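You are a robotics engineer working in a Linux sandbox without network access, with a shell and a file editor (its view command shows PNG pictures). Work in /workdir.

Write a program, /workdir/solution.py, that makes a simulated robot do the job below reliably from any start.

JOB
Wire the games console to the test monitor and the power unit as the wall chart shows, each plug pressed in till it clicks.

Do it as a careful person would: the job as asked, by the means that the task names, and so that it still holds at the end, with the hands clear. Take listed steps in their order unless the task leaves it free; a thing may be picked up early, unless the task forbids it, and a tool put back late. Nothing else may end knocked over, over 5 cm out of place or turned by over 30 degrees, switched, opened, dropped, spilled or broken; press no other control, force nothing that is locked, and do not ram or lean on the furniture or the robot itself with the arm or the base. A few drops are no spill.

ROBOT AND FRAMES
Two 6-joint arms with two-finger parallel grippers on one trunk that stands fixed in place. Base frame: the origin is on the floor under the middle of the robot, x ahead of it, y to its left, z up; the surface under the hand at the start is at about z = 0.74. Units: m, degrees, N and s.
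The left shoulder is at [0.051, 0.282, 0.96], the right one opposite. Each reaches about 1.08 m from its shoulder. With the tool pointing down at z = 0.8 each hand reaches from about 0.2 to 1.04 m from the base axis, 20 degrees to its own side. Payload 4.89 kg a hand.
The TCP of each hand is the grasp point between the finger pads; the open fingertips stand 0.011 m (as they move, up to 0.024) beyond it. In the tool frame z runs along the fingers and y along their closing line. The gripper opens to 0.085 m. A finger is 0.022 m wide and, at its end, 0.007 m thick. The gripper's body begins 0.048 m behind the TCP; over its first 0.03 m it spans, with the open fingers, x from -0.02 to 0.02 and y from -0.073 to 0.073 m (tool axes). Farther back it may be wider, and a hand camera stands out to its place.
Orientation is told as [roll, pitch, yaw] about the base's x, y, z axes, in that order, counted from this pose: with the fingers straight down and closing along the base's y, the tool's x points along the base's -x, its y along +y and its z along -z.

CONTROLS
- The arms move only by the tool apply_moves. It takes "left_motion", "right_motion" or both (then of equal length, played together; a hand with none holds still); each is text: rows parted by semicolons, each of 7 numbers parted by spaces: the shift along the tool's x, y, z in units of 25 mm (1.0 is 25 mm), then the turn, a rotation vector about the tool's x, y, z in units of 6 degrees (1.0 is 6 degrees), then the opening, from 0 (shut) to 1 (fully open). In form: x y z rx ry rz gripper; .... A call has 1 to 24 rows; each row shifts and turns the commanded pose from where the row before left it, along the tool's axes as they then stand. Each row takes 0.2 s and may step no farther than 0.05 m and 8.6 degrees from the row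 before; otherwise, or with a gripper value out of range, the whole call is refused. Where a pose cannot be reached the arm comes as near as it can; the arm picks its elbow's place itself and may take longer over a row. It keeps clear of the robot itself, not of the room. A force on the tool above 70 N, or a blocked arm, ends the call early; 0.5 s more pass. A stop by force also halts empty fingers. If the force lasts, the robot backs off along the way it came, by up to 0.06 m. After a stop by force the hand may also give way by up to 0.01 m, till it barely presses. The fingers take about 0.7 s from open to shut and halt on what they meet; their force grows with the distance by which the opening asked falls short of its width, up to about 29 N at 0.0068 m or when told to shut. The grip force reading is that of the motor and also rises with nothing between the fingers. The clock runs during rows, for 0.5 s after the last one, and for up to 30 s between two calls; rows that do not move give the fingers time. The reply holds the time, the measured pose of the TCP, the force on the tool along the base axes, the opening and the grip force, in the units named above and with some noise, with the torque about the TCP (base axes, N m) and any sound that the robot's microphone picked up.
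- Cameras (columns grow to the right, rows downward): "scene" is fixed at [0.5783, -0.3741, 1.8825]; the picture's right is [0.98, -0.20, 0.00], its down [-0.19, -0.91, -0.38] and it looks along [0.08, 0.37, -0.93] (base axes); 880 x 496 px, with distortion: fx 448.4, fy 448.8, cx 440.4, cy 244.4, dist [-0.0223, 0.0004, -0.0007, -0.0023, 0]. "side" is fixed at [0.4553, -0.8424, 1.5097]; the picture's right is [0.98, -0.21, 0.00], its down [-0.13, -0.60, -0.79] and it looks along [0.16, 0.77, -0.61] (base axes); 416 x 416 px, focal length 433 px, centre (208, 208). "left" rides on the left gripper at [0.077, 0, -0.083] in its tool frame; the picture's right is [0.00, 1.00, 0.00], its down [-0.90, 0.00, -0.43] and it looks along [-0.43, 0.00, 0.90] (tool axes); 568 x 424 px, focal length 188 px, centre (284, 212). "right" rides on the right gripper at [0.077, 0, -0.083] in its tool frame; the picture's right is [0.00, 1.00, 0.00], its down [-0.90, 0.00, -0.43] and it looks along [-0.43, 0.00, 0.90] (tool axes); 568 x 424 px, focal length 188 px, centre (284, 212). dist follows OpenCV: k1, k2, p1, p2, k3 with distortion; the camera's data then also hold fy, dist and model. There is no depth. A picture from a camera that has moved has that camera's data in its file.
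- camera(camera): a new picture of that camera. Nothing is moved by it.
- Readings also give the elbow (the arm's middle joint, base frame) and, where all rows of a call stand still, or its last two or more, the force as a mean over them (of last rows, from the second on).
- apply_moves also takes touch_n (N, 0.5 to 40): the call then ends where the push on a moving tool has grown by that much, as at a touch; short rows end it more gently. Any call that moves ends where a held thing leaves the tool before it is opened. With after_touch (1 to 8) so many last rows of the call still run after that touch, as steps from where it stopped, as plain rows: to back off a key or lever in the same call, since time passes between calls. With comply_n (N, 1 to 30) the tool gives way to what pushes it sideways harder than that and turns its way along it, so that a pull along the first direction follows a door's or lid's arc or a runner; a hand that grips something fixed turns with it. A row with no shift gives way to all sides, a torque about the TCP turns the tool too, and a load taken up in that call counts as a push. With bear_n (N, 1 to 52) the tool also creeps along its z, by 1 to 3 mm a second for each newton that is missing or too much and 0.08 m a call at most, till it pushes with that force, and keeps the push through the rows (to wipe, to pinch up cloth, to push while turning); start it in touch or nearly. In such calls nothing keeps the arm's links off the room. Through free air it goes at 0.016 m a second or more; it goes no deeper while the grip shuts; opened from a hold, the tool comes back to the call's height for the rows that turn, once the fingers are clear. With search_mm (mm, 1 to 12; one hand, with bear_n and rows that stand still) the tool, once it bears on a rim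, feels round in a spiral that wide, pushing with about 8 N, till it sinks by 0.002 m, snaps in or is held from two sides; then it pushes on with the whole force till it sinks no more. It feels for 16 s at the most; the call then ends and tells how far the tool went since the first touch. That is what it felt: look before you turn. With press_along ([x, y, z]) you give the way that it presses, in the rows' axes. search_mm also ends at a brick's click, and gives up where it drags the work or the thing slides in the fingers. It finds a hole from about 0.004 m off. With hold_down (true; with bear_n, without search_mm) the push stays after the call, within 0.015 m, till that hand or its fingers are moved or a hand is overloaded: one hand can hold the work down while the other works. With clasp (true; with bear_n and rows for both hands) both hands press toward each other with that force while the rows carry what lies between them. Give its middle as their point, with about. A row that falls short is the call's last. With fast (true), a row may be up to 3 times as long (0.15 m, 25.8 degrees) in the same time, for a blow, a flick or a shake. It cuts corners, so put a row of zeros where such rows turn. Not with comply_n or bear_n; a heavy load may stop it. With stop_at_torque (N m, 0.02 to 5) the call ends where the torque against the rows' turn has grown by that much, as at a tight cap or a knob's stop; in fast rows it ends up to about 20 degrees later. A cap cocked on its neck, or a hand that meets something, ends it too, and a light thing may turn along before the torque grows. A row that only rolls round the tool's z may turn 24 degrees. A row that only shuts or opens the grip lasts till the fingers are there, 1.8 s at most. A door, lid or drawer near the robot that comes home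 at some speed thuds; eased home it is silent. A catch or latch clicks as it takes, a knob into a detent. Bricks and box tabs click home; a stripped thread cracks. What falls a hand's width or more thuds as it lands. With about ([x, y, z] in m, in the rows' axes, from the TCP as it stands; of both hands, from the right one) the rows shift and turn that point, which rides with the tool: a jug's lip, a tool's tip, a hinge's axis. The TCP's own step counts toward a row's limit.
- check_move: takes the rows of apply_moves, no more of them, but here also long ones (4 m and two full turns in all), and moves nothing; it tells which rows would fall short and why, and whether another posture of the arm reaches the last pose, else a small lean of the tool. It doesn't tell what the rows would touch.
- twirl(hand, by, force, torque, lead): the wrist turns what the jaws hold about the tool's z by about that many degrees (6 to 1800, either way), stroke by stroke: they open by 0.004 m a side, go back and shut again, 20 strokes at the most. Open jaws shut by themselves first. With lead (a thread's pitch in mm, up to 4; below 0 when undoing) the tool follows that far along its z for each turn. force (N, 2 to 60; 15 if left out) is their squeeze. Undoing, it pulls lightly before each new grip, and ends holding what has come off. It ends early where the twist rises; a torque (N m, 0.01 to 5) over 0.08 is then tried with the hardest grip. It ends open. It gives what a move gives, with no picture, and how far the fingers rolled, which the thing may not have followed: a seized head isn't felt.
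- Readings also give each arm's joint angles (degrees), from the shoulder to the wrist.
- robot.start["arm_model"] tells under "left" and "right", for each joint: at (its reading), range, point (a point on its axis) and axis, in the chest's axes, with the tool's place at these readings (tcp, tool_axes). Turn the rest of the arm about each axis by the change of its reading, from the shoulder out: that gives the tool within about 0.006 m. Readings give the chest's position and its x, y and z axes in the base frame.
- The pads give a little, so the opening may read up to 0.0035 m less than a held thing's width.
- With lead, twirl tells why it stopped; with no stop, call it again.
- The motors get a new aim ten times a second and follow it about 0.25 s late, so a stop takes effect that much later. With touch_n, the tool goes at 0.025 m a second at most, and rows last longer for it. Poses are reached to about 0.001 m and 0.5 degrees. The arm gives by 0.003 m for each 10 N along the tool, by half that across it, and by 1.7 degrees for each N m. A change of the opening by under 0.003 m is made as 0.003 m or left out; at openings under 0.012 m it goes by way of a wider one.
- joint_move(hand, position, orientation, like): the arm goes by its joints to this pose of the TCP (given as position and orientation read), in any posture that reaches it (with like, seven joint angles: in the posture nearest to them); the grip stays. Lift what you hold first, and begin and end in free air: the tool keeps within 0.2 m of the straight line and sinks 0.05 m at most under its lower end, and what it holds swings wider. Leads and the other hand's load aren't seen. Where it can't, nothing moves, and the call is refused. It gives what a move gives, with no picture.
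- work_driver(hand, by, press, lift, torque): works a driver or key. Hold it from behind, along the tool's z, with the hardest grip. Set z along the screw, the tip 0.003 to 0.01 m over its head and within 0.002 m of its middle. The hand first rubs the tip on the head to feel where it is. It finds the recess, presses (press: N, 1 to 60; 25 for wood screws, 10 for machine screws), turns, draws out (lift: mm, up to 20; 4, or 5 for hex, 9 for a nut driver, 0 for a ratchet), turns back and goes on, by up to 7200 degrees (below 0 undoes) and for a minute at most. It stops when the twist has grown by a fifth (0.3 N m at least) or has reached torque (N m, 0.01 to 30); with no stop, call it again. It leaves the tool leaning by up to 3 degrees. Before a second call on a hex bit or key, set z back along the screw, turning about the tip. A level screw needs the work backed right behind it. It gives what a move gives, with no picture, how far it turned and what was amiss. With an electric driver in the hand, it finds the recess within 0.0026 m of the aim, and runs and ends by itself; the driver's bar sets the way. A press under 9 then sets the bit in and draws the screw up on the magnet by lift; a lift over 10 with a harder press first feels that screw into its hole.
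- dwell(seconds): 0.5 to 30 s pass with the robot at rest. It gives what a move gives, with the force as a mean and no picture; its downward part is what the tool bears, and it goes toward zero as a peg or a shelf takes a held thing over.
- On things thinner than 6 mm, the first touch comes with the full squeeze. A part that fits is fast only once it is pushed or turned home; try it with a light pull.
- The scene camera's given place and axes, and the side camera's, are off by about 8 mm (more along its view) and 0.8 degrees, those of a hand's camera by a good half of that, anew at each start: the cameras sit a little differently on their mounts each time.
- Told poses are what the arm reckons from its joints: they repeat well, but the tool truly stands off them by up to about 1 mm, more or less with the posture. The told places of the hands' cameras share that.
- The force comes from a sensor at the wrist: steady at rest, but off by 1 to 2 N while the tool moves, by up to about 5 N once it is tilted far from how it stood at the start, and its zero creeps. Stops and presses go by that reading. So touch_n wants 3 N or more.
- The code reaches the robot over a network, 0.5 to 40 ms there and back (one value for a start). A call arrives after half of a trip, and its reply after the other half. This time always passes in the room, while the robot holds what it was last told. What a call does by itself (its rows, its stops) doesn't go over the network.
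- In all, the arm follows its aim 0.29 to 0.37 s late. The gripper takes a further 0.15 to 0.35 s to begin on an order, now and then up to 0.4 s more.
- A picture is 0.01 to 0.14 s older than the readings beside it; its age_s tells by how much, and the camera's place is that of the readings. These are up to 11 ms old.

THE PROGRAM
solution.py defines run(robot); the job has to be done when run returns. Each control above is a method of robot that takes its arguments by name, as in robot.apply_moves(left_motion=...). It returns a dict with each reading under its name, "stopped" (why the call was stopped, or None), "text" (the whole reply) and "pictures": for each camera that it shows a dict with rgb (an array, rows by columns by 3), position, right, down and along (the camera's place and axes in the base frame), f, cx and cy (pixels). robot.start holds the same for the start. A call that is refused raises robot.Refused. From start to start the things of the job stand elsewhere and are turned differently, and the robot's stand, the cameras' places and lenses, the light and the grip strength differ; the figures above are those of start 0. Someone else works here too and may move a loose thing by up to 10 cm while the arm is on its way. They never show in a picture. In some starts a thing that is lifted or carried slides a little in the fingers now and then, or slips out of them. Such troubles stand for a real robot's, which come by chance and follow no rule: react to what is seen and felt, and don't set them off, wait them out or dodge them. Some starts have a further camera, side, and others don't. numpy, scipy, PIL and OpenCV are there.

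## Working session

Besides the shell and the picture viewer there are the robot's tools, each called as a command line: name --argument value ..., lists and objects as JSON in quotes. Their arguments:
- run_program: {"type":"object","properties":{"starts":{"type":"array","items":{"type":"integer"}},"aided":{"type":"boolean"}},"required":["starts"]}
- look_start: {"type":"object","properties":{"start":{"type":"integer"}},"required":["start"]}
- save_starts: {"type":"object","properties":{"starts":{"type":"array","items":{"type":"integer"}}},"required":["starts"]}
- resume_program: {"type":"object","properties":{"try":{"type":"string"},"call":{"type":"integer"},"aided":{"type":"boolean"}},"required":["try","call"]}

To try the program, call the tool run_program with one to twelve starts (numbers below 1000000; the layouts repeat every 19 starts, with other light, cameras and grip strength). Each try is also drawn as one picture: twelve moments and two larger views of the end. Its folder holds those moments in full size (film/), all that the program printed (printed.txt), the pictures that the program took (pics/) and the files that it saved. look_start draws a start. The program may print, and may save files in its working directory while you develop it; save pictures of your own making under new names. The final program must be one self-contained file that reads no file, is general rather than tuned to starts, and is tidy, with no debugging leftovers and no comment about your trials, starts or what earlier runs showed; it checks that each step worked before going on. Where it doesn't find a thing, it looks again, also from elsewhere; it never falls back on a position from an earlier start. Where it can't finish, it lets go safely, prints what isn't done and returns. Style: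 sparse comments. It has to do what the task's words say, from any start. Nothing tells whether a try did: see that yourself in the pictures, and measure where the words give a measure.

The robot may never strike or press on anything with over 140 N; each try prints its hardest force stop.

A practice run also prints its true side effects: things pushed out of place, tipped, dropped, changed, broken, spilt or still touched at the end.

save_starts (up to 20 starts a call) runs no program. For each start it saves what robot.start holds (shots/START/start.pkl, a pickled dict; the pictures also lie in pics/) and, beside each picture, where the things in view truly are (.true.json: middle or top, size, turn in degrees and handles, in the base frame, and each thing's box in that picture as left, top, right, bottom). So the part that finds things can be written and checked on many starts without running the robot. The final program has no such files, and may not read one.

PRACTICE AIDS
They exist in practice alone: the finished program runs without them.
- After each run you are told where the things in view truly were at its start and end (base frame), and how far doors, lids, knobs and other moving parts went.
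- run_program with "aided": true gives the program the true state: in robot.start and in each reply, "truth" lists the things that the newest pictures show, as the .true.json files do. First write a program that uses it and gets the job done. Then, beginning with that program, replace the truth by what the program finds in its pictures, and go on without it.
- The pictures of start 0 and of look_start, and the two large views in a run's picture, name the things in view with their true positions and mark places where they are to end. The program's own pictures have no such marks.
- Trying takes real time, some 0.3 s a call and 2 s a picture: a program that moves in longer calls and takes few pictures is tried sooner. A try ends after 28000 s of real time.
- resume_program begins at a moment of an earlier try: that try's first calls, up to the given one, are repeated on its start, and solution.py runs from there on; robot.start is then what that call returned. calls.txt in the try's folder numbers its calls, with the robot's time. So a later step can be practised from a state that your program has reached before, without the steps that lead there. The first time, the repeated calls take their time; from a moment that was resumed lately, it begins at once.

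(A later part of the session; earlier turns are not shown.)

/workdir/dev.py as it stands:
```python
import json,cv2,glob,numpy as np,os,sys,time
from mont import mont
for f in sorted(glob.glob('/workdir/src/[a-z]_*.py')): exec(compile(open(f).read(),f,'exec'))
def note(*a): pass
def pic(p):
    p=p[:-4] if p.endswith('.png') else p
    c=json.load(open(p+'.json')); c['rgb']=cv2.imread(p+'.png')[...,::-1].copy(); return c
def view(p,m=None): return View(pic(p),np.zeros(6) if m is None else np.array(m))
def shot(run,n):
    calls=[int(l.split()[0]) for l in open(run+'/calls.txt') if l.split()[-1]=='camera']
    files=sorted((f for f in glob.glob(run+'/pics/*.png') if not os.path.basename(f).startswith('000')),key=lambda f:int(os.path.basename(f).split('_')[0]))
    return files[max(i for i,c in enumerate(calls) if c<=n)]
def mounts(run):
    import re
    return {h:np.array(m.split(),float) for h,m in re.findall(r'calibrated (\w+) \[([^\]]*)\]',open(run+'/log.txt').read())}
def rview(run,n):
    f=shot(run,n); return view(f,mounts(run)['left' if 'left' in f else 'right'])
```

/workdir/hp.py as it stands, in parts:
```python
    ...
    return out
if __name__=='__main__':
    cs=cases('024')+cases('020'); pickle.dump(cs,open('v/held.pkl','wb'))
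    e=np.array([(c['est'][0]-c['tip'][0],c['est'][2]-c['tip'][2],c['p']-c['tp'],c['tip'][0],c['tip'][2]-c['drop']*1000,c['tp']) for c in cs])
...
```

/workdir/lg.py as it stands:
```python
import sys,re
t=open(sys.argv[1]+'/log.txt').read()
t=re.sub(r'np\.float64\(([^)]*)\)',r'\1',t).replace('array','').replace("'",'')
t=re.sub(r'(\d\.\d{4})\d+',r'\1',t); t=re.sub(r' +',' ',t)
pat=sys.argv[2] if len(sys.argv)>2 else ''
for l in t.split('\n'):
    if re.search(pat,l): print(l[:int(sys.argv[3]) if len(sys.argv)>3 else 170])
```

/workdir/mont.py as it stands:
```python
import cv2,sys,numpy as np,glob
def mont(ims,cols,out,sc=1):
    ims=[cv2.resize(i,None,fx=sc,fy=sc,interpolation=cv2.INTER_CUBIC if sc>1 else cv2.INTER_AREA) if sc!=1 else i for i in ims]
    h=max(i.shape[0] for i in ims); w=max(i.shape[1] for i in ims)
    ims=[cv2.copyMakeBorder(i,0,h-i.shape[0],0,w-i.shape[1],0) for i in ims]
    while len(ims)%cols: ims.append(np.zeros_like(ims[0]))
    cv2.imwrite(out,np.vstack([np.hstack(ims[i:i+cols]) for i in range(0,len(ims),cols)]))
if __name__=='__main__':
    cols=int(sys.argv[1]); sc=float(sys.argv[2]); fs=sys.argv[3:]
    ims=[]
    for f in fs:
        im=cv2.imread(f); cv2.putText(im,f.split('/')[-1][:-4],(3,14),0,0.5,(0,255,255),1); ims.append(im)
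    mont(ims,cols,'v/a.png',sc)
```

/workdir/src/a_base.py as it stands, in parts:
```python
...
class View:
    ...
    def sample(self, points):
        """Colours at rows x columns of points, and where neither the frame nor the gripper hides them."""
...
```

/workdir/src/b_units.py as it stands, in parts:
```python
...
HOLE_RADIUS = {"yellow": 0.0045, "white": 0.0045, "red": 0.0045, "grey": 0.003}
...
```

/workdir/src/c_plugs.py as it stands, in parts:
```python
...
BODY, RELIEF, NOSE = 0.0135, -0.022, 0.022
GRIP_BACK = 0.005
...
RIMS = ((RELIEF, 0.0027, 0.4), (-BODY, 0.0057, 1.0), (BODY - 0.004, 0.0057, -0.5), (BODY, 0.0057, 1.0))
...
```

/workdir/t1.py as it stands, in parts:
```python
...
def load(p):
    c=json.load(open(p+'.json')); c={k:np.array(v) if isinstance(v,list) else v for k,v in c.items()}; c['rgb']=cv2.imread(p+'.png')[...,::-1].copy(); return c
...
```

```bash
cd /workdir && python3 lg.py runs/024_start6 '== |tug|laying|carry|pinched|blocked|pulling|found \[.*\(g' 200 | sed -n '/== console 9 V/,$p' | head -34; echo; python3 lg.py runs/024_start7 '' 130 | sed -n '/== console L/,$p' | grep -v 'found\|neighb\|seek' | head -48
```

```text
[227 399s] == console 9 V left -0.0 by left
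[230 403s] found [(g, ([0.657, 0.205]), 84, 0.83), (g, ([0.583, 0.272]), 82, 0.82)]
[230 403s] == console 9 V left -0.0 by left
[233 407s] found [(g, ([0.583, 0.27 ]), 80, 0.84), (g, ([0.656, 0.204]), 84, 0.8)]
[239 418s] pinched roll 0 touch 0.0041 width 0.0120 table 0.7400
[244 425s] found [(g, ([ 0.724, -0.095]), -144, 0.91), (g, ([ 0.612, -0.307]), -94, 0.87)]
[248 431s] found [(g, ([ 0.719, -0.101]), -124, 0.91), (g, ([ 0.613, -0.307]), -94, 0.87)]
[248 431s] tug [] 0 0
[252 436s] found [(g, ([ 0.612, -0.307]), -96, 0.87), (g, ([ 0.711, -0.098]), -102, 0.83)]
[252 436s] tug [(0.013, ([ 0.7111, -0.0984, 0.746 ]))] 1 1
[256 442s] found [(g, ([ 0.613, -0.306]), -94, 0.88)]
[256 442s] tug [] 1 0
[260 447s] found [(g, ([ 0.612, -0.306]), -96, 0.87)]
[260 447s] tug [] 0 0
[264 452s] found [(g, ([ 0.613, -0.306]), -94, 0.88)]
[264 452s] tug [] 0 0
[268 457s] found [(g, ([ 0.612, -0.306]), -96, 0.88)]
[268 457s] tug [] 0 0
[274 475s] laying down grey [0.6488 0.3471 0.746 ] 0.0303
[280 488s] == console 9 V left -0.0 by left
[283 490s] found [(y, ([0.695, 0.382]), 126, 0.92), (w, ([0.567, 0.4 ]), 78, 0.85), (r, ([0.538, 0.369]), 86, 0.91), (g, ([0.649, 0.356]), 50, 0.88)]
[286 495s] found [(w, ([0.567, 0.399]), 78, 0.86), (r, ([0.537, 0.369]), 88, 0.92), (g, ([0.649, 0.355]), 50, 0.88), (g, ([0.657, 0.202]), -96, 0.8)]
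[292 507s] pinched roll 0 touch 0.0005 width 0.0124 table 0.7405
[301 521s] tug [] 0 0
[305 526s] tug [] 0 0
[309 531s] tug [] 0 0
[313 536s] tug [] 0 0
[319 554s] laying down grey [0.6893 0.2869 0.746 ] 0.0309
[325 567s] == console 9 V left -0.0 by left
[328 570s] found [(r, ([0.534, 0.397]), 116, 0.91), (g, ([0.691, 0.294]), 18, 0.9), (g, ([0.658, 0.203]), 86, 0.74)]
[331 575s] found [(y, ([0.694, 0.386]), 128, 0.91), (w, ([0.567, 0.442]), 102, 0.76), (r, ([0.535, 0.396]), 116, 0.91), (g, ([0.691, 0.295]), 20, 0.91), (g, ([0.657, 0.204]), 88, 0.78)]
[337 588s] pinched roll 0 touch -0.0003 width 0.0116 table 0.7402
[346 601s] tug [] 0 0
[350 606s] tug [] 0 0

[572 1032s] == console L left -0.0 by left
[587 1055s] pinched roll 0 touch 0.0000 width 0.0115 table 0.7398
[595 1072s] socket console L [0.851 0.3073 0.7782] [ 0.0028 -0.0035 0. ] -0.2
[595 1072s] held drop 0.0195 [-21.6658 0. 21.7574] 10.0
[600 1078s] laying down white [0.7104 0.1831 0.746 ] 0.0298
[606 1091s] == console L left -0.0 by left
[618 1109s] pinched roll 0 touch 0.0001 width 0.0115 table 0.7399
[626 1126s] socket console L [0.8511 0.3071 0.7782] [ 0.14 -0.1406 0. ] -0.2
[626 1126s] held drop 0.0195 [-19.8458 0. 21.9805] 11.0
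[631 1133s] laying down white [0.7103 0.1837 0.746 ] 0.0298
[637 1146s] == console L left -0.0 by left
[647 1161s] blocked at 0.0073
[650 1165s] == console L left -0.0 by left
[653 1167s] pulling out white at [0.6488 0.191 0.746 ] [0, 0, 4.0000] cost 12.0 of 60 buried True
[657 1177s] on the cord 0.0038
[659 1183s] == console L left -0.0 by left
[673 1202s] blocked at 0.0080
[676 1206s] == console L left -0.0 by left
[679 1208s] pulling out white at [0.633 0.1985 0.746 ] [0, 0, 2.0000] cost 7.9941 of 63 buried True
[683 1218s] on the cord 0.0039
[685 1223s] == console L left -0.0 by left
[703 1247s] pinched roll 0 touch 0.0038 width 0.0115 table 0.7399
[711 1265s] socket console L [0.8508 0.3074 0.7782] [-0.3585 0.2443 0. ] -0.2
[711 1265s] held drop 0.0221 [-26.7366 0. 22.5537] 2.0
[716 1277s] touch [4.4 0. 0.3]
[717 1278s] pressed travel [0.3 0.1 0.2] False [-17.1 0.6 3.1]
[718 1281s] harder travel [0.4 0.3 0. ] False [-26.4 1. 4. ]
[724 1291s] rocked travel [ 1.4 0.4 -2. ] False [ 0. -0.8 -0.5]
[728 1311s] searched travel [ 2.7 1.4 -6. ] False 
[729 1313s] harder travel [ 3.2 1.4 -7.1] False [-27.1 2.7 -4.8]
[735 1324s] rocked travel [ 3.3 1.2 -7.5] False [ 0.9 -0.5 -0.7]
[736 1326s] harder travel [ 3.6 1.1 -7.8] False [-24.6 1.6 -6.2]
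[742 1336s] rocked travel [ 6. 1.4 -8.2] False [ 1.1 -0.8 -0.8]
[751 1350s] withdrawn
[752 1351s] LOST
[782 1380s] review console []
[786 1388s] review monitor []
[789 1392s] review power unit []
[831 1453s] review console []
[835 1462s] review monitor []
[838 1466s] review power unit []
[880 1529s] review console []
[884 1538s] review monitor []
[887 1542s] review power unit []
```

```bash
cd /workdir && python3 lg.py runs/024_start4 '== |tug|laying|carry|pinched|blocked|pulling|snap' 130 | head -42; ls runs/024_start4/film; python3 - <<'E'
from dev import *
import re
run='runs/024_start4'
for f in sorted(glob.glob(run+'/truth_*.json'),key=lambda f:int(f.split('_')[-1][:-5]))[15:60:3]:
    print(f[-8:-5],[(x['name'][0],x['centre']) for x in json.load(open(f)) if 'plug' in x['name'] and x['name'][0] in 'wr'])
E
```

```text
[128 185s] == monitor L right 0.0 by right
[154 228s] == monitor L right 0.0 by right
[160 236s] == monitor L right 0.0 by right
[164 245s] == monitor L right 0.0 by right
[191 291s] == monitor L right 0.0 by right
[217 331s] == monitor L right 0.0 by right
[227 348s] == monitor VIDEO right 0.0 by right
[230 353s] pulling out yellow at [ 0.777 -0.2815 0.746 ] [0, -10, 0] cost 5.0 of 40 buried False
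[236 369s] == monitor VIDEO right 0.0 by right
[245 383s] pinched roll 0 touch -0.0007 width 0.0115 table 0.7393
[266 438s] heard: : snap
[271 443s] == monitor R right 0.0 by right
[283 459s] pinched roll 0 touch 0.0026 width 0.0115 table 0.7393
[301 498s] heard: : snap
[306 503s] == monitor L right 0.0 by right
[333 548s] == monitor L right 0.0 by right
[342 564s] == monitor L right 0.0 by right
[354 580s] pinched roll 0 touch 0.0024 width 0.0115 table 0.7393
[373 627s] heard: : snap
[380 638s] == console 9 V left -0.0 by left
[389 654s] pinched roll 0 touch 0.0003 width 0.0115 table 0.7403
[398 667s] tug [(0.058, ([ 0.5301, -0.272 , 0.746 ]))] 1 1
[413 703s] heard: : snap
[420 712s] == power unit 9 V right 0.0 by right
[429 727s] pinched roll 0 touch 0.0004 width 0.0115 table 0.7397
[444 759s] heard: : snap
[451 769s] == monitor 12 V left -24.0 by left
[460 786s] pinched roll 0 touch -0.0002 width 0.0115 table 0.7401
[475 824s] heard: : snap
[483 835s] == power unit 12 V right 0.0 by right
[495 853s] pinched roll 0 touch -0.0002 width 0.0115 table 0.7395
[510 884s] heard: : snap
[517 894s] == console R left -0.0 by left
[529 909s] blocked at 0.0114
[532 913s] == console R left -0.0 by left
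[535 915s] == console VIDEO left -0.0 by left
[538 919s] pulling out yellow at [0.7807 0.2012 0.746 ] [0, -10, 0] cost 11.0312 of 12 buried False
[544 936s] == console VIDEO left -0.0 by left
[553 951s] pinched roll 0 touch 0.0001 width 0.0115 table 0.7402
[568 981s] heard: : snap
[573 987s] == console L left -0.0 by left
[582 1000s] blocked at 0.0114
00_0s.png
01_52s.png
02_101s.png
03_181s.png
04_290s.png
05_457s.png
06_661s.png
07_820s.png
08_1014s.png
09_1318s.png
10_1624s.png
11_1903s.png
079 [('w', [0.553, 0.236, 0.746]), ('w', [0.579, -0.285, 0.746]), ('r', [0.521, 0.273, 0.746]), ('r', [0.518, -0.248, 0.746])]
098 [('w', [0.553, 0.236, 0.746]), ('w', [0.579, -0.285, 0.746]), ('r', [0.521, 0.273, 0.746]), ('r', [0.518, -0.248, 0.746])]
108 [('w', [0.553, 0.236, 0.746]), ('w', [0.579, -0.285, 0.746]), ('r', [0.521, 0.273, 0.746]), ('r', [0.518, -0.248, 0.746])]
118 [('w', [0.553, 0.236, 0.746]), ('w', [0.579, -0.285, 0.746]), ('r', [0.521, 0.273, 0.746]), ('r', [0.518, -0.248, 0.746])]
128 [('w', [0.553, 0.236, 0.746]), ('w', [0.579, -0.285, 0.746]), ('r', [0.521, 0.273, 0.746]), ('r', [0.518, -0.248, 0.746])]
137 [('w', [0.553, 0.236, 0.746]), ('w', [0.579, -0.285, 0.746]), ('r', [0.521, 0.273, 0.746]), ('r', [0.518, -0.248, 0.746])]
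147 [('w', [0.553, 0.236, 0.746]), ('w', [0.579, -0.285, 0.746]), ('r', [0.521, 0.273, 0.746]), ('r', [0.518, -0.248, 0.746])]
157 [('w', [0.553, 0.236, 0.746]), ('w', [0.579, -0.285, 0.746]), ('r', [0.521, 0.273, 0.746]), ('r', [0.518, -0.248, 0.746])]
168 [('w', [0.553, 0.236, 0.746]), ('w', [0.579, -0.285, 0.746]), ('r', [0.521, 0.273, 0.746]), ('r', [0.518, -0.248, 0.746])]
177 [('w', [0.553, 0.236, 0.746]), ('w', [0.579, -0.285, 0.746]), ('r', [0.521, 0.273, 0.746]), ('r', [0.518, -0.248, 0.746])]
187 [('w', [0.553, 0.236, 0.746]), ('w', [0.579, -0.285, 0.746]), ('r', [0.521, 0.273, 0.746]), ('r', [0.518, -0.248, 0.746])]
197 [('w', [0.553, 0.236, 0.746]), ('w', [0.579, -0.285, 0.746]), ('r', [0.521, 0.273, 0.746]), ('r', [0.518, -0.248, 0.746])]
207 [('w', [0.553, 0.236, 0.746]), ('w', [0.579, -0.285, 0.746]), ('r', [0.521, 0.273, 0.746]), ('r', [0.518, -0.248, 0.746])]
217 [('w', [0.553, 0.236, 0.746]), ('w', [0.579, -0.285, 0.746]), ('r', [0.521, 0.273, 0.746]), ('r', [0.518, -0.248, 0.746])]
227 [('w', [0.553, 0.236, 0.746]), ('w', [0.579, -0.285, 0.746]), ('r', [0.521, 0.273, 0.746]), ('r', [0.518, -0.248, 0.746])]
```

View /workdir/runs/024_start4/film.png

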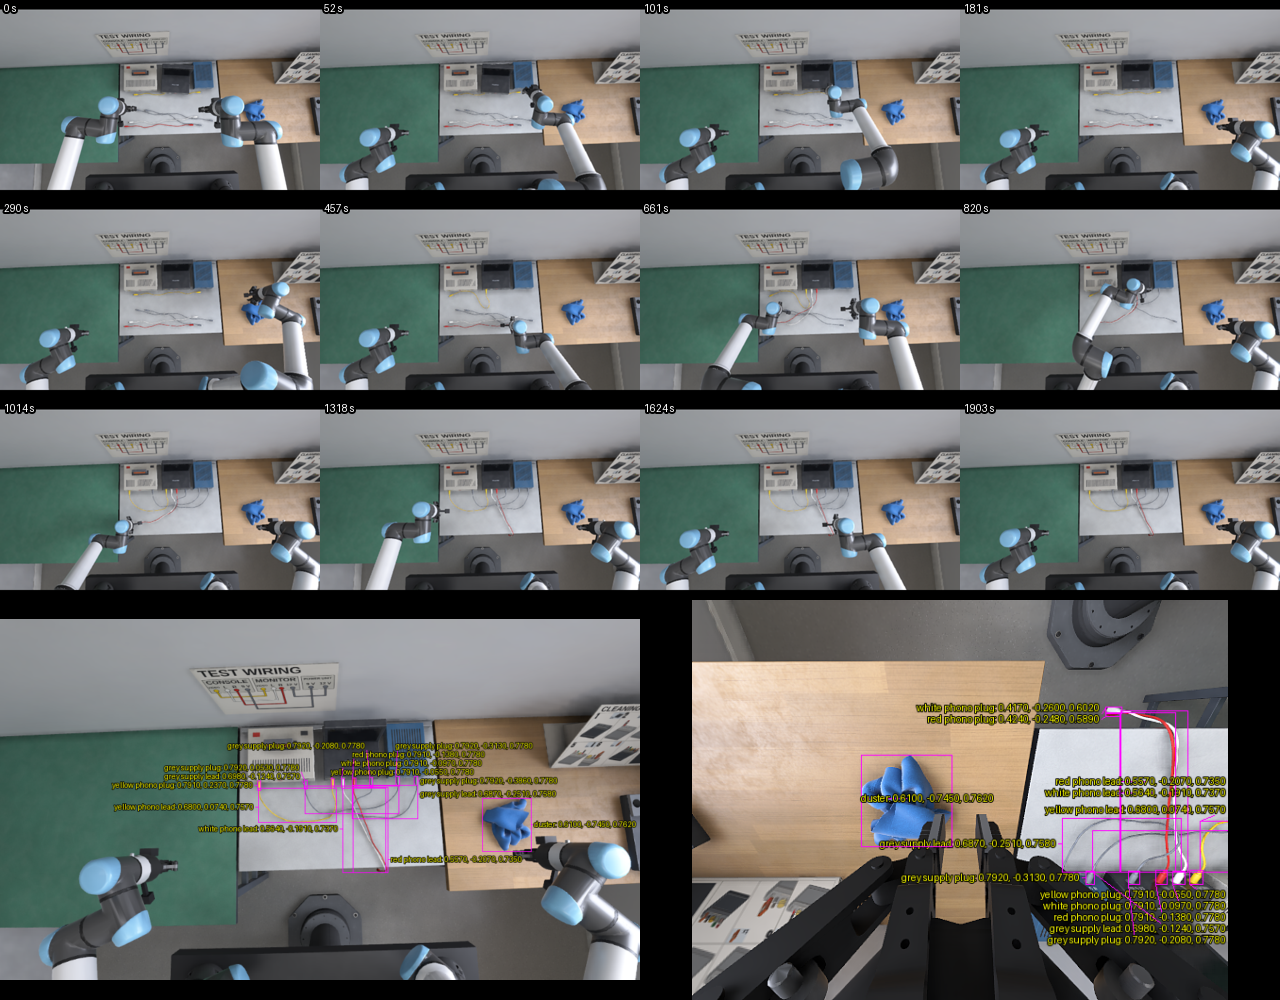

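```bash
cd /workdir && python3 lg.py runs/024_start4 'found \[\(|neigh|pinched|blocked|pulling|on the' 150 | awk -F'[[ ]' '$2>515 && $2<740' | head -44; python3 - <<'E'
from dev import *
ims=[]
run='runs/024_start4'
for n in (131,157,520,576,600,640,680,720):
    im=cv2.imread(shot(run,n))[0:300,84:484].copy(); cv2.putText(im,str(n),(3,14),0,0.5,(0,0,255),1); ims.append(im)
mont(ims,4,'v/a.png')
E
```

```text
[520 898s] found [(w, ([0.553, 0.231]), 84, 0.87), (r, ([0.534, 0.223]), 100, 0.94)]
[523 901s] found [(w, ([0.553, 0.232]), 84, 0.87), (r, ([0.534, 0.224]), 100, 0.94)]
[523 901s] neighbours 54 0 covered False
[529 909s] blocked at 0.0114
[535 915s] found [(w, ([0.553, 0.232]), 84, 0.87), (r, ([0.534, 0.224]), 100, 0.94)]
[538 919s] found [(y, ([0.767, 0.236]), 112, 0.94), (w, ([0.797, 0.345]), -88, 0.59)]
[538 919s] pulling out yellow at [0.7807 0.2012 0.746 ] [0, -10, 0] cost 11.0312 of 12 buried False
[542 930s] on the cord 0.0037
[547 940s] found [(y, ([0.707, 0.225]), 132, 0.94), (w, ([0.548, 0.233]), 88, 0.81)]
[547 940s] neighbours 0 0 covered False
[553 951s] pinched roll 0 touch 0.0001 width 0.0115 table 0.7402
[576 991s] found [(w, ([0.554, 0.231]), 84, 0.87), (r, ([0.534, 0.224]), 100, 0.94)]
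[576 991s] neighbours 0 51 covered False
[582 1000s] blocked at 0.0114
[588 1005s] found [(w, ([0.553, 0.232]), 84, 0.88), (r, ([0.532, 0.225]), 100, 0.94)]
[591 1008s] found [(w, ([0.553, 0.232]), 84, 0.87), (r, ([0.532, 0.225]), 100, 0.94)]
[591 1008s] neighbours 19 0 covered False
[594 1014s] blocked at 0.0113
[600 1019s] found [(w, ([0.553, 0.232]), 84, 0.87), (r, ([0.533, 0.225]), 100, 0.93)]
[600 1019s] pulling out red at [0.5509 0.13 0.746 ] [0, 0, 92.0] cost 24.0 of 60 buried True
[604 1029s] on the cord 0.0073
[610 1040s] found [(w, ([0.554, 0.123]), 74, 0.85), (r, ([0.539, 0.12 ]), 84, 0.93)]
[610 1040s] neighbours 170 0 covered False
[616 1049s] blocked at 0.0117
[622 1054s] found [(w, ([0.554, 0.123]), 74, 0.83), (r, ([0.539, 0.12 ]), 84, 0.93)]
[622 1054s] pulling out red at [0.5279 0.0141 0.746 ] [0, 0, 71.9999] cost 28.6406 of 60 buried True
[626 1063s] on the cord 0.0073
[632 1073s] found [(w, ([0.527, 0.016]), 68, 0.84), (r, ([0.511, 0.013]), 76, 0.93)]
[632 1073s] neighbours 176 0 covered False
[638 1082s] blocked at 0.0116
[644 1088s] found [(w, ([0.527, 0.015]), 68, 0.82), (r, ([0.511, 0.013]), 76, 0.93)]
[644 1088s] pulling out red at [ 0.4865 -0.1009 0.746 ] [0, 0, 72.0] cost 32.0 of 60 buried True
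[648 1096s] on the cord 0.0071
[654 1107s] found [(w, ([ 0.485, -0.087]), 66, 0.83), (r, ([ 0.47, -0.09]), 78, 0.92), (g, ([ 0.651, -0.175]), 82, 0.71)]
[654 1107s] neighbours 170 0 covered False
[660 1116s] blocked at 0.0116
[666 1121s] found [(w, ([ 0.484, -0.087]), 66, 0.81), (r, ([ 0.468, -0.09 ]), 78, 0.92)]
[666 1121s] pulling out red at [ 0.4617 -0.166 0.746 ] [0, 0, 93.9999] cost 305.0625 of 60 buried True
[670 1130s] on the cord 0.0073
[684 1149s] found [(w, ([ 0.476, -0.173]), 74, 0.78), (r, ([ 0.461, -0.179]), 92, 0.93)]
[687 1152s] found [(w, ([ 0.477, -0.17 ]), 76, 0.84), (r, ([ 0.462, -0.176]), 92, 0.93)]
[687 1152s] neighbours 0 166 covered False
[693 1163s] blocked at 0.0116
[699 1168s] found [(w, ([ 0.475, -0.17 ]), 76, 0.83), (r, ([ 0.46 , -0.176]), 94, 0.93)]
```

View /workdir/v/a.png

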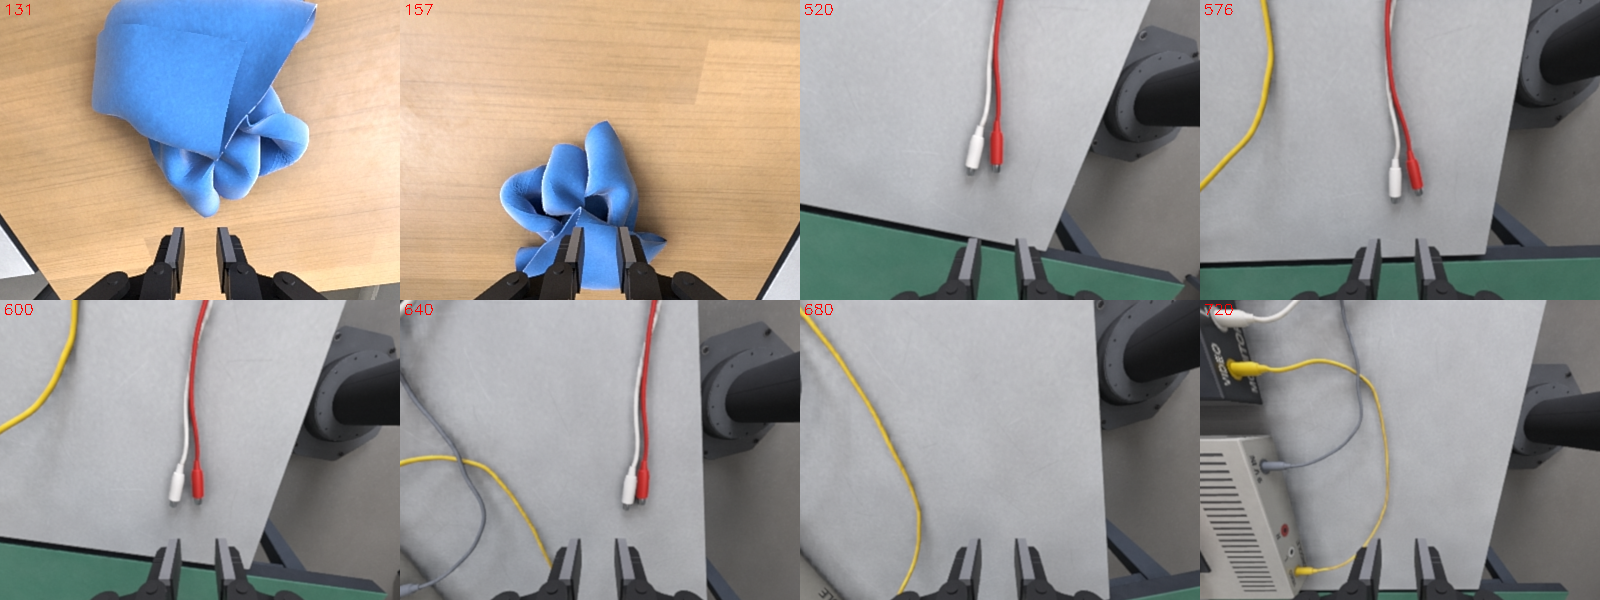

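```bash
cd /workdir; cat > hz.py <<'E'
from dev import *
import pickle
cs=pickle.load(open('v/held.pkl','rb'))
def strip(v,z=0.0135,k=7):
    xs=np.arange(0.03,-0.04,-0.001/k*1.5); ys=np.arange(-0.011,0.011,0.001/k*1.5)
    P=np.stack([*np.meshgrid(xs,ys,indexing='ij'),np.full((len(xs),len(ys)),z)],-1)
    return v.sample(v.tcp+P@v.tool.T)[0][...,::-1]
def show(sel):
    ims=[]
    for c in sel:
        im=np.hstack([strip(rview(c['run'],n)) for n in (c['n0'],c['n'])]); im=(255*(np.clip(im,0,255)/255)**0.7).astype(np.uint8)
        cv2.putText(im,'%s:%d x%.0f p%d e%d'%(c['run'].split('start')[1],c['n'],c['tip'][0],c['tp'],c['p']),(1,11),0,0.42,(0,0,255),1); ims.append(im)
    mont(ims,8,'v/a.png')
if __name__=='__main__':
    bad=[c for c in cs if abs(c['p']-c['tp'])>5 or abs(c['tp'])>7]
    show(bad[:19]+cs[10:70:12])
E
python3 hz.py
```

```text
(no output)
```

View /workdir/v/a.png

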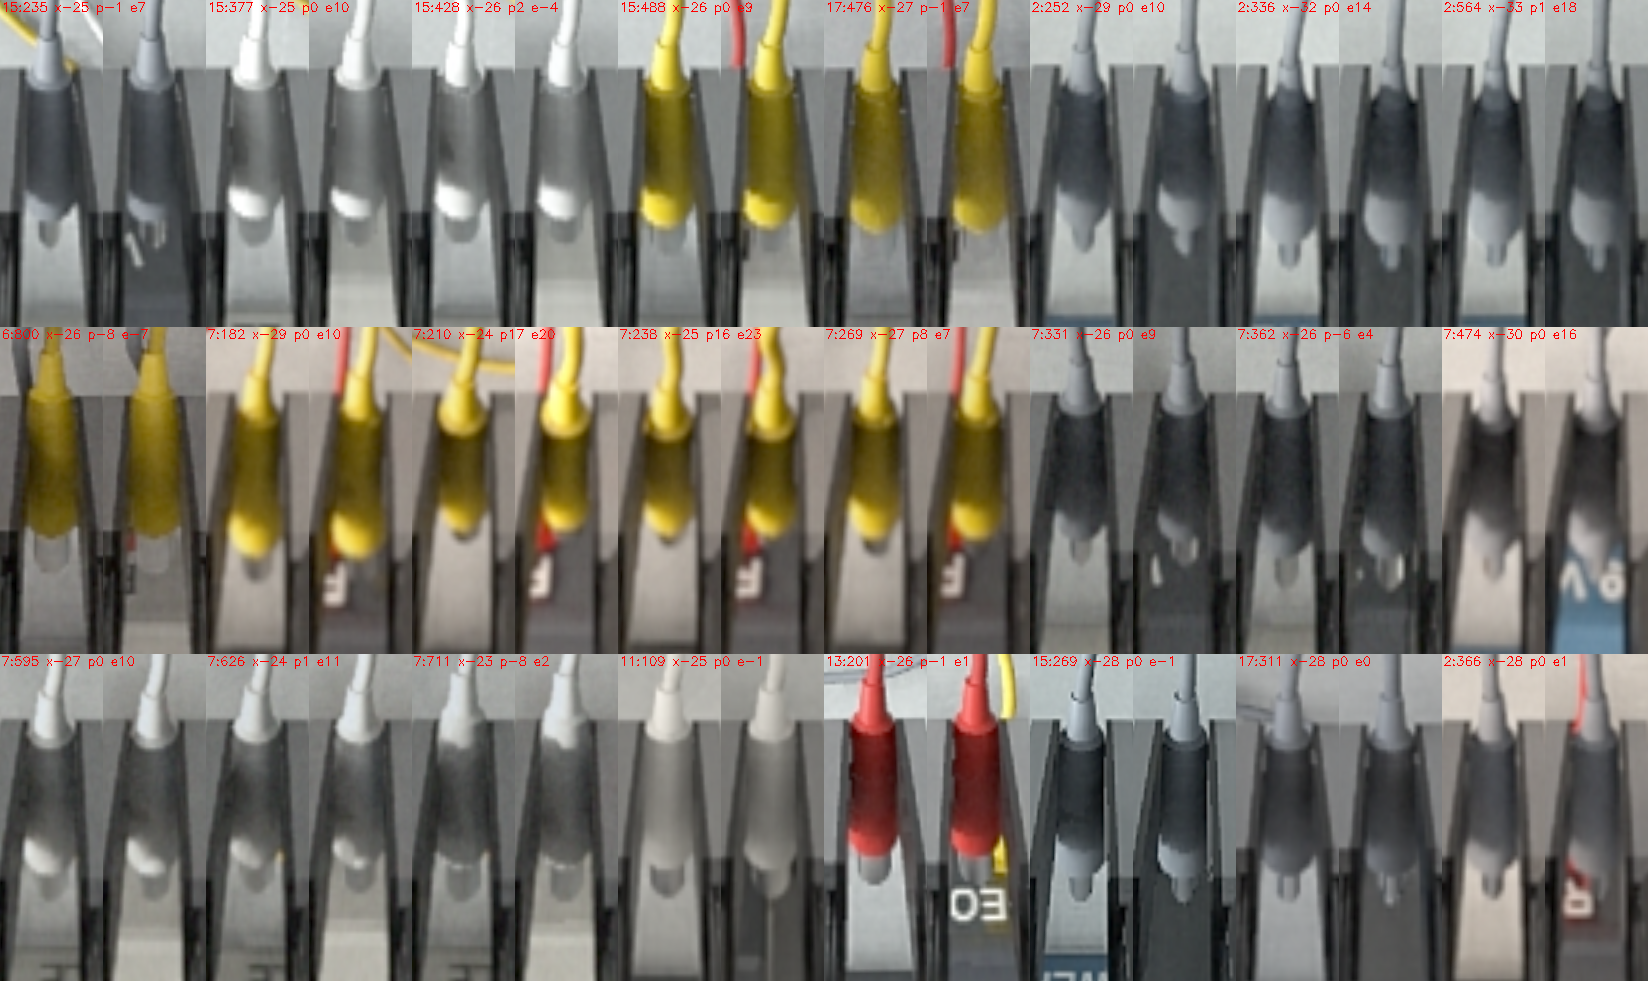

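```bash
cd /workdir && cat > t22.py <<'E'
from dev import *
import pickle,itertools
cs=pickle.load(open('v/held.pkl','rb'))
ahead, pitch = np.meshgrid(np.arange(-0.004, 0.0141, 0.00025), np.radians(np.arange(-16, 27)), indexing="ij")
zero = np.zeros_like(pitch)
along, top = np.stack([-np.cos(pitch), zero, np.sin(pitch)], -1), np.stack([-np.sin(pitch), zero, -np.cos(pitch)], -1)
arc = np.radians(np.arange(-40, 41, 10))[:, None, None, None]
def feats(c):
    views=[rview(c['run'],n) for n in (c['n0'],c['n'])]
    middle = np.stack([-ahead, zero, c['drop'] - 0.009 * np.abs(np.sin(pitch))], -1)
    hr=HOLE_RADIUS[c['colour']]-0.0004
    out=[]
    for place,radius in [(r[0],r[1]) for r in RIMS]+[(NOSE,hr),(NOSE+0.003,hr),(NOSE+0.0055,hr),(NOSE+0.008,hr),(NOSE+0.011,hr),(BODY+0.004,hr)]:
        rim = middle + place * along + radius * (np.cos(arc) * top + np.sin(arc) * np.array([0, 1, 0]))
        st=[]
        for view in views:
            before, behind = (np.log(view.sample(view.tcp + (rim + (shift, 0, 0)).reshape(len(arc), -1, 3) @ view.tool.T)[0] + 20) for shift in (-0.0006, 0.0006))
            st.append((before - behind).mean(0).reshape(*pitch.shape,3))
        out.append(st)
    return np.array(out,np.float32),middle+NOSE*along
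if __name__=='__main__':
    pickle.dump([feats(c) for c in cs],open('v/hf.pkl','wb'))
E
python3 t22.py; cat > t23.py <<'E'
from t22 import *
F=pickle.load(open('v/hf.pkl','rb'))
S=[np.sqrt(np.linalg.norm(f[0],axis=-1)) for f in F]
def ev(w=(0.4,1,-0.5,1,0.4),beyond=0,pp=0.3,pa=0.02,mode='mean',verbose=False,deep=None,inner=0):
    E=[]
    for c,s,f in zip(cs,S,F):
        k=pp if deep is None or c['drop']>0.021 else deep
        sc=-((ahead-GRIP_BACK)/pa)**2-k*np.abs(pitch)+np.tensordot(w,s[:5].mean(1),1)+inner*s[9].mean(0)
        b={'mean':s[5:9].mean(1).max(0),'min':s[5:9].min(1).max(0),'first':s[5:9,0].max(0),'firstm':s[5:9,0].mean(0)}[mode]
        sc=sc-beyond*b
        i=np.unravel_index(np.argmax(sc),sc.shape); t=f[1][i]*1000
        E.append((t[0]-c['tip'][0],t[2]-c['tip'][2],np.degrees(pitch[i])-c['tp']))
        if verbose and (abs(E[-1][2])>4 or abs(E[-1][1])>2.5): print(c['run'][5:],c['n'],c['colour'],c['drop'],c['tp'],np.round(E[-1],1))
    E=np.array(E); return 'bad p %d z %d x %d'%((abs(E[:,2])>4).sum(),(abs(E[:,1])>2).sum(),(abs(E[:,0])>3).sum()),E.mean(0).round(1),E.std(0).round(2)
if __name__=='__main__':
    print(ev())
    for mode in ('mean','min','first','firstm'):
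        for b in (0.5,1,1.5): print(mode,b,*ev(beyond=b,mode=mode))
    for d in (0.6,1,1.5): print('deep',d,*ev(beyond=1,mode='first',deep=d), '|',*ev(deep=d))
E
python3 t23.py
```

```text
('bad p 18 z 19 x 16', array([1.1, 0.5, 1.1]), array([1.95, 1.44, 3.36]))
mean 0.5 bad p 19 z 20 x 15 [1.1 0.4 0.9] [1.95 1.66 3.7 ]
mean 1 bad p 19 z 23 x 18 [1.2 0.4 1.2] [2.12 1.81 4.21]
mean 1.5 bad p 24 z 30 x 18 [1.2 0.4 1.3] [2.24 2.03 5.07]
min 0.5 bad p 16 z 17 x 13 [1.1 0.4 0.9] [1.87 1.65 3.47]
min 1 bad p 19 z 21 x 12 [1.  0.2 0.5] [1.8  1.94 3.89]
min 1.5 bad p 23 z 24 x 12 [1.  0.  0.2] [1.82 2.19 4.54]
first 0.5 bad p 19 z 18 x 18 [1.2 0.5 1.3] [2.04 1.47 3.61]
first 1 bad p 21 z 21 x 19 [1.2 0.6 1.4] [2.04 1.56 3.86]
first 1.5 bad p 24 z 26 x 22 [1.3 0.6 1.8] [2.33 1.73 4.34]
firstm 0.5 bad p 21 z 20 x 19 [1.2 0.5 1.4] [2.09 1.49 3.76]
firstm 1 bad p 19 z 19 x 17 [1.2 0.6 1.5] [2.01 1.45 3.61]
firstm 1.5 bad p 20 z 19 x 17 [1.2 0.5 1.4] [1.99 1.57 3.78]
deep 0.6 bad p 19 z 19 x 18 [1.2 0.6 1.4] [2.01 1.43 3.55] | bad p 15 z 16 x 13 [1.  0.4 0.9] [1.76 1.36 2.98]
deep 1 bad p 14 z 17 x 13 [1.  0.5 1.1] [1.78 1.37 2.86] | bad p 12 z 15 x 10 [0.9 0.3 0.6] [1.45 1.33 2.33]
deep 1.5 bad p 8 z 13 x 7 [0.8 0.4 0.6] [1.31 1.28 2.05] | bad p 11 z 13 x 10 [0.8 0.4 0.6] [1.38 1.3  2.21]
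```

```bash
cd /workdir && cat > t24.py <<'E'
from t22 import *
from scipy.special import logsumexp
F=pickle.load(open('v/hf.pkl','rb'))
sub=(slice(None,None,2),slice(None))
def mk(c,f,kind):
    st=f[0]; L=st.mean(-1); C=np.linalg.norm(st-L[...,None],axis=-1); N=np.linalg.norm(st,axis=-1)
    X=[]; idx=[0,1,2,3,4]
    if kind=='base': X=[np.sqrt(N[i]).mean(0) for i in idx]
    if kind=='lc': X=[np.sqrt(g[i]).mean(0) for i in idx for g in (abs(L),C)]
    if kind=='signed': X=[np.sqrt(g[i]).mean(0) for i in idx for g in (np.maximum(L,0),np.maximum(-L,0),C)]
    if kind=='diff': X=[np.sqrt(g[i]).mean(0) for i in idx for g in (abs(L),C)]+[np.sqrt(np.linalg.norm(st[i,0]-st[i,1],axis=-1)) for i in idx]
    if kind=='all': X=[np.sqrt(g[i]).mean(0) for i in range(10) for g in (np.maximum(L,0),np.maximum(-L,0),C)]+[np.sqrt(np.linalg.norm(st[i,0]-st[i,1],axis=-1)) for i in range(10)]
    X+=[-np.abs(ahead-0.0035)*100,-np.abs(pitch)*(c['drop']<0.021),-np.abs(pitch)*(c['drop']>=0.021)]
    X=np.array(X)[(slice(None),)+sub].reshape(len(X),-1).T; tip=f[1][sub].reshape(-1,3)*1000; p=np.degrees(pitch[sub]).ravel()
    return X.astype(np.float32),-0.5*(((tip[:,0]-c['tip'][0]-0.6)/1.0)**2+((p-c['tp'])/1.5)**2),tip,p
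def fit(D):
    def f(w):
        l=0;g=0
        for X,t,_,_ in D:
            s=X@w; a=logsumexp(s); b=logsumexp(s+t); l+=a-b; g=g+(np.exp(s-a)-np.exp(s+t-b))@X
        return l+0.02*w@w,g+0.04*w
    return optimize.minimize(f,np.zeros(D[0][0].shape[1]),jac=True,method='L-BFGS-B').x
starts=np.array([int(c['run'].split('start')[1]) for c in cs]); fold=np.searchsorted(np.unique(starts),starts)%4
for kind in ('base','lc','signed','diff','all'):
    D=[mk(c,f,kind) for c,f in zip(cs,F)]; E=np.zeros((len(D),3))
    for k in range(4):
        w=fit([d for d,q in zip(D,fold) if q!=k])
        for j in np.where(fold==k)[0]:
            X,_,tip,p=D[j]; i=np.argmax(X@w); c=cs[j]; E[j]=(tip[i,0]-c['tip'][0],tip[i,2]-c['tip'][2],p[i]-c['tp'])
    print(kind,'bad p %d z %d x %d'%((abs(E[:,2])>4).sum(),(abs(E[:,1])>2).sum(),(abs(E[:,0])>3).sum()),E.mean(0).round(1),E.std(0).round(2))
    print('   ',[(c['run'].split('start')[1],c['n'],c['tp'],int(e[2])) for c,e in zip(cs,E) if abs(e[2])>4]); 
    if kind!='all': print('   w',fit(D).round(1))
E
python3 t24.py
```

```text
base bad p 3 z 11 x 4 [0.8 0.4 0.5] [1.08 1.38 2.68]
    [('17', 476, -1, 8), ('7', 362, -6, 9), ('7', 711, -8, 30)]
   w [10.1  7.8 -3.1 11.   8.8  6.8 25.5  9.5]
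lc bad p 2 z 10 x 3 [0.8 0.4 0.5] [0.98 1.18 1.8 ]
    [('7', 269, 8, 16), ('7', 362, -6, 10)]
   w [11.2 -2.6 11.5 -9.1 -4.5 -4.5  9.7  8.1 11.1 -2.   4.8 25.   8.3]
signed bad p 2 z 8 x 2 [0.7 0.4 0.5] [0.94 1.14 1.52]
    [('8', 260, -5, 11), ('1', 311, -4, 8)]
   w [11.3 -2.2  2.1 -0.2 10.5 -5.7 -1.7 -1.6 -3.4  5.3 10.6  8.4  9.5  9.6
  0.8  4.7 21.1  4.3]
diff bad p 3 z 8 x 3 [0.8 0.3 0.3] [0.95 1.11 1.39]
    [('15', 377, 0, 9), ('15', 428, 2, -5), ('1', 311, -4, -5)]
   w [10.5 -2.7 11.2 -7.6 -3.8 -5.3  8.   5.8  7.3 -0.8  1.2  4.4 -0.9  5.3
  3.2  5.3 24.4  6.8]
all bad p 2 z 11 x 1 [0.6 0.2 0.1] [0.93 1.18 2.18]
    [('7', 238, 16, -24), ('1', 311, -4, 6)]
```

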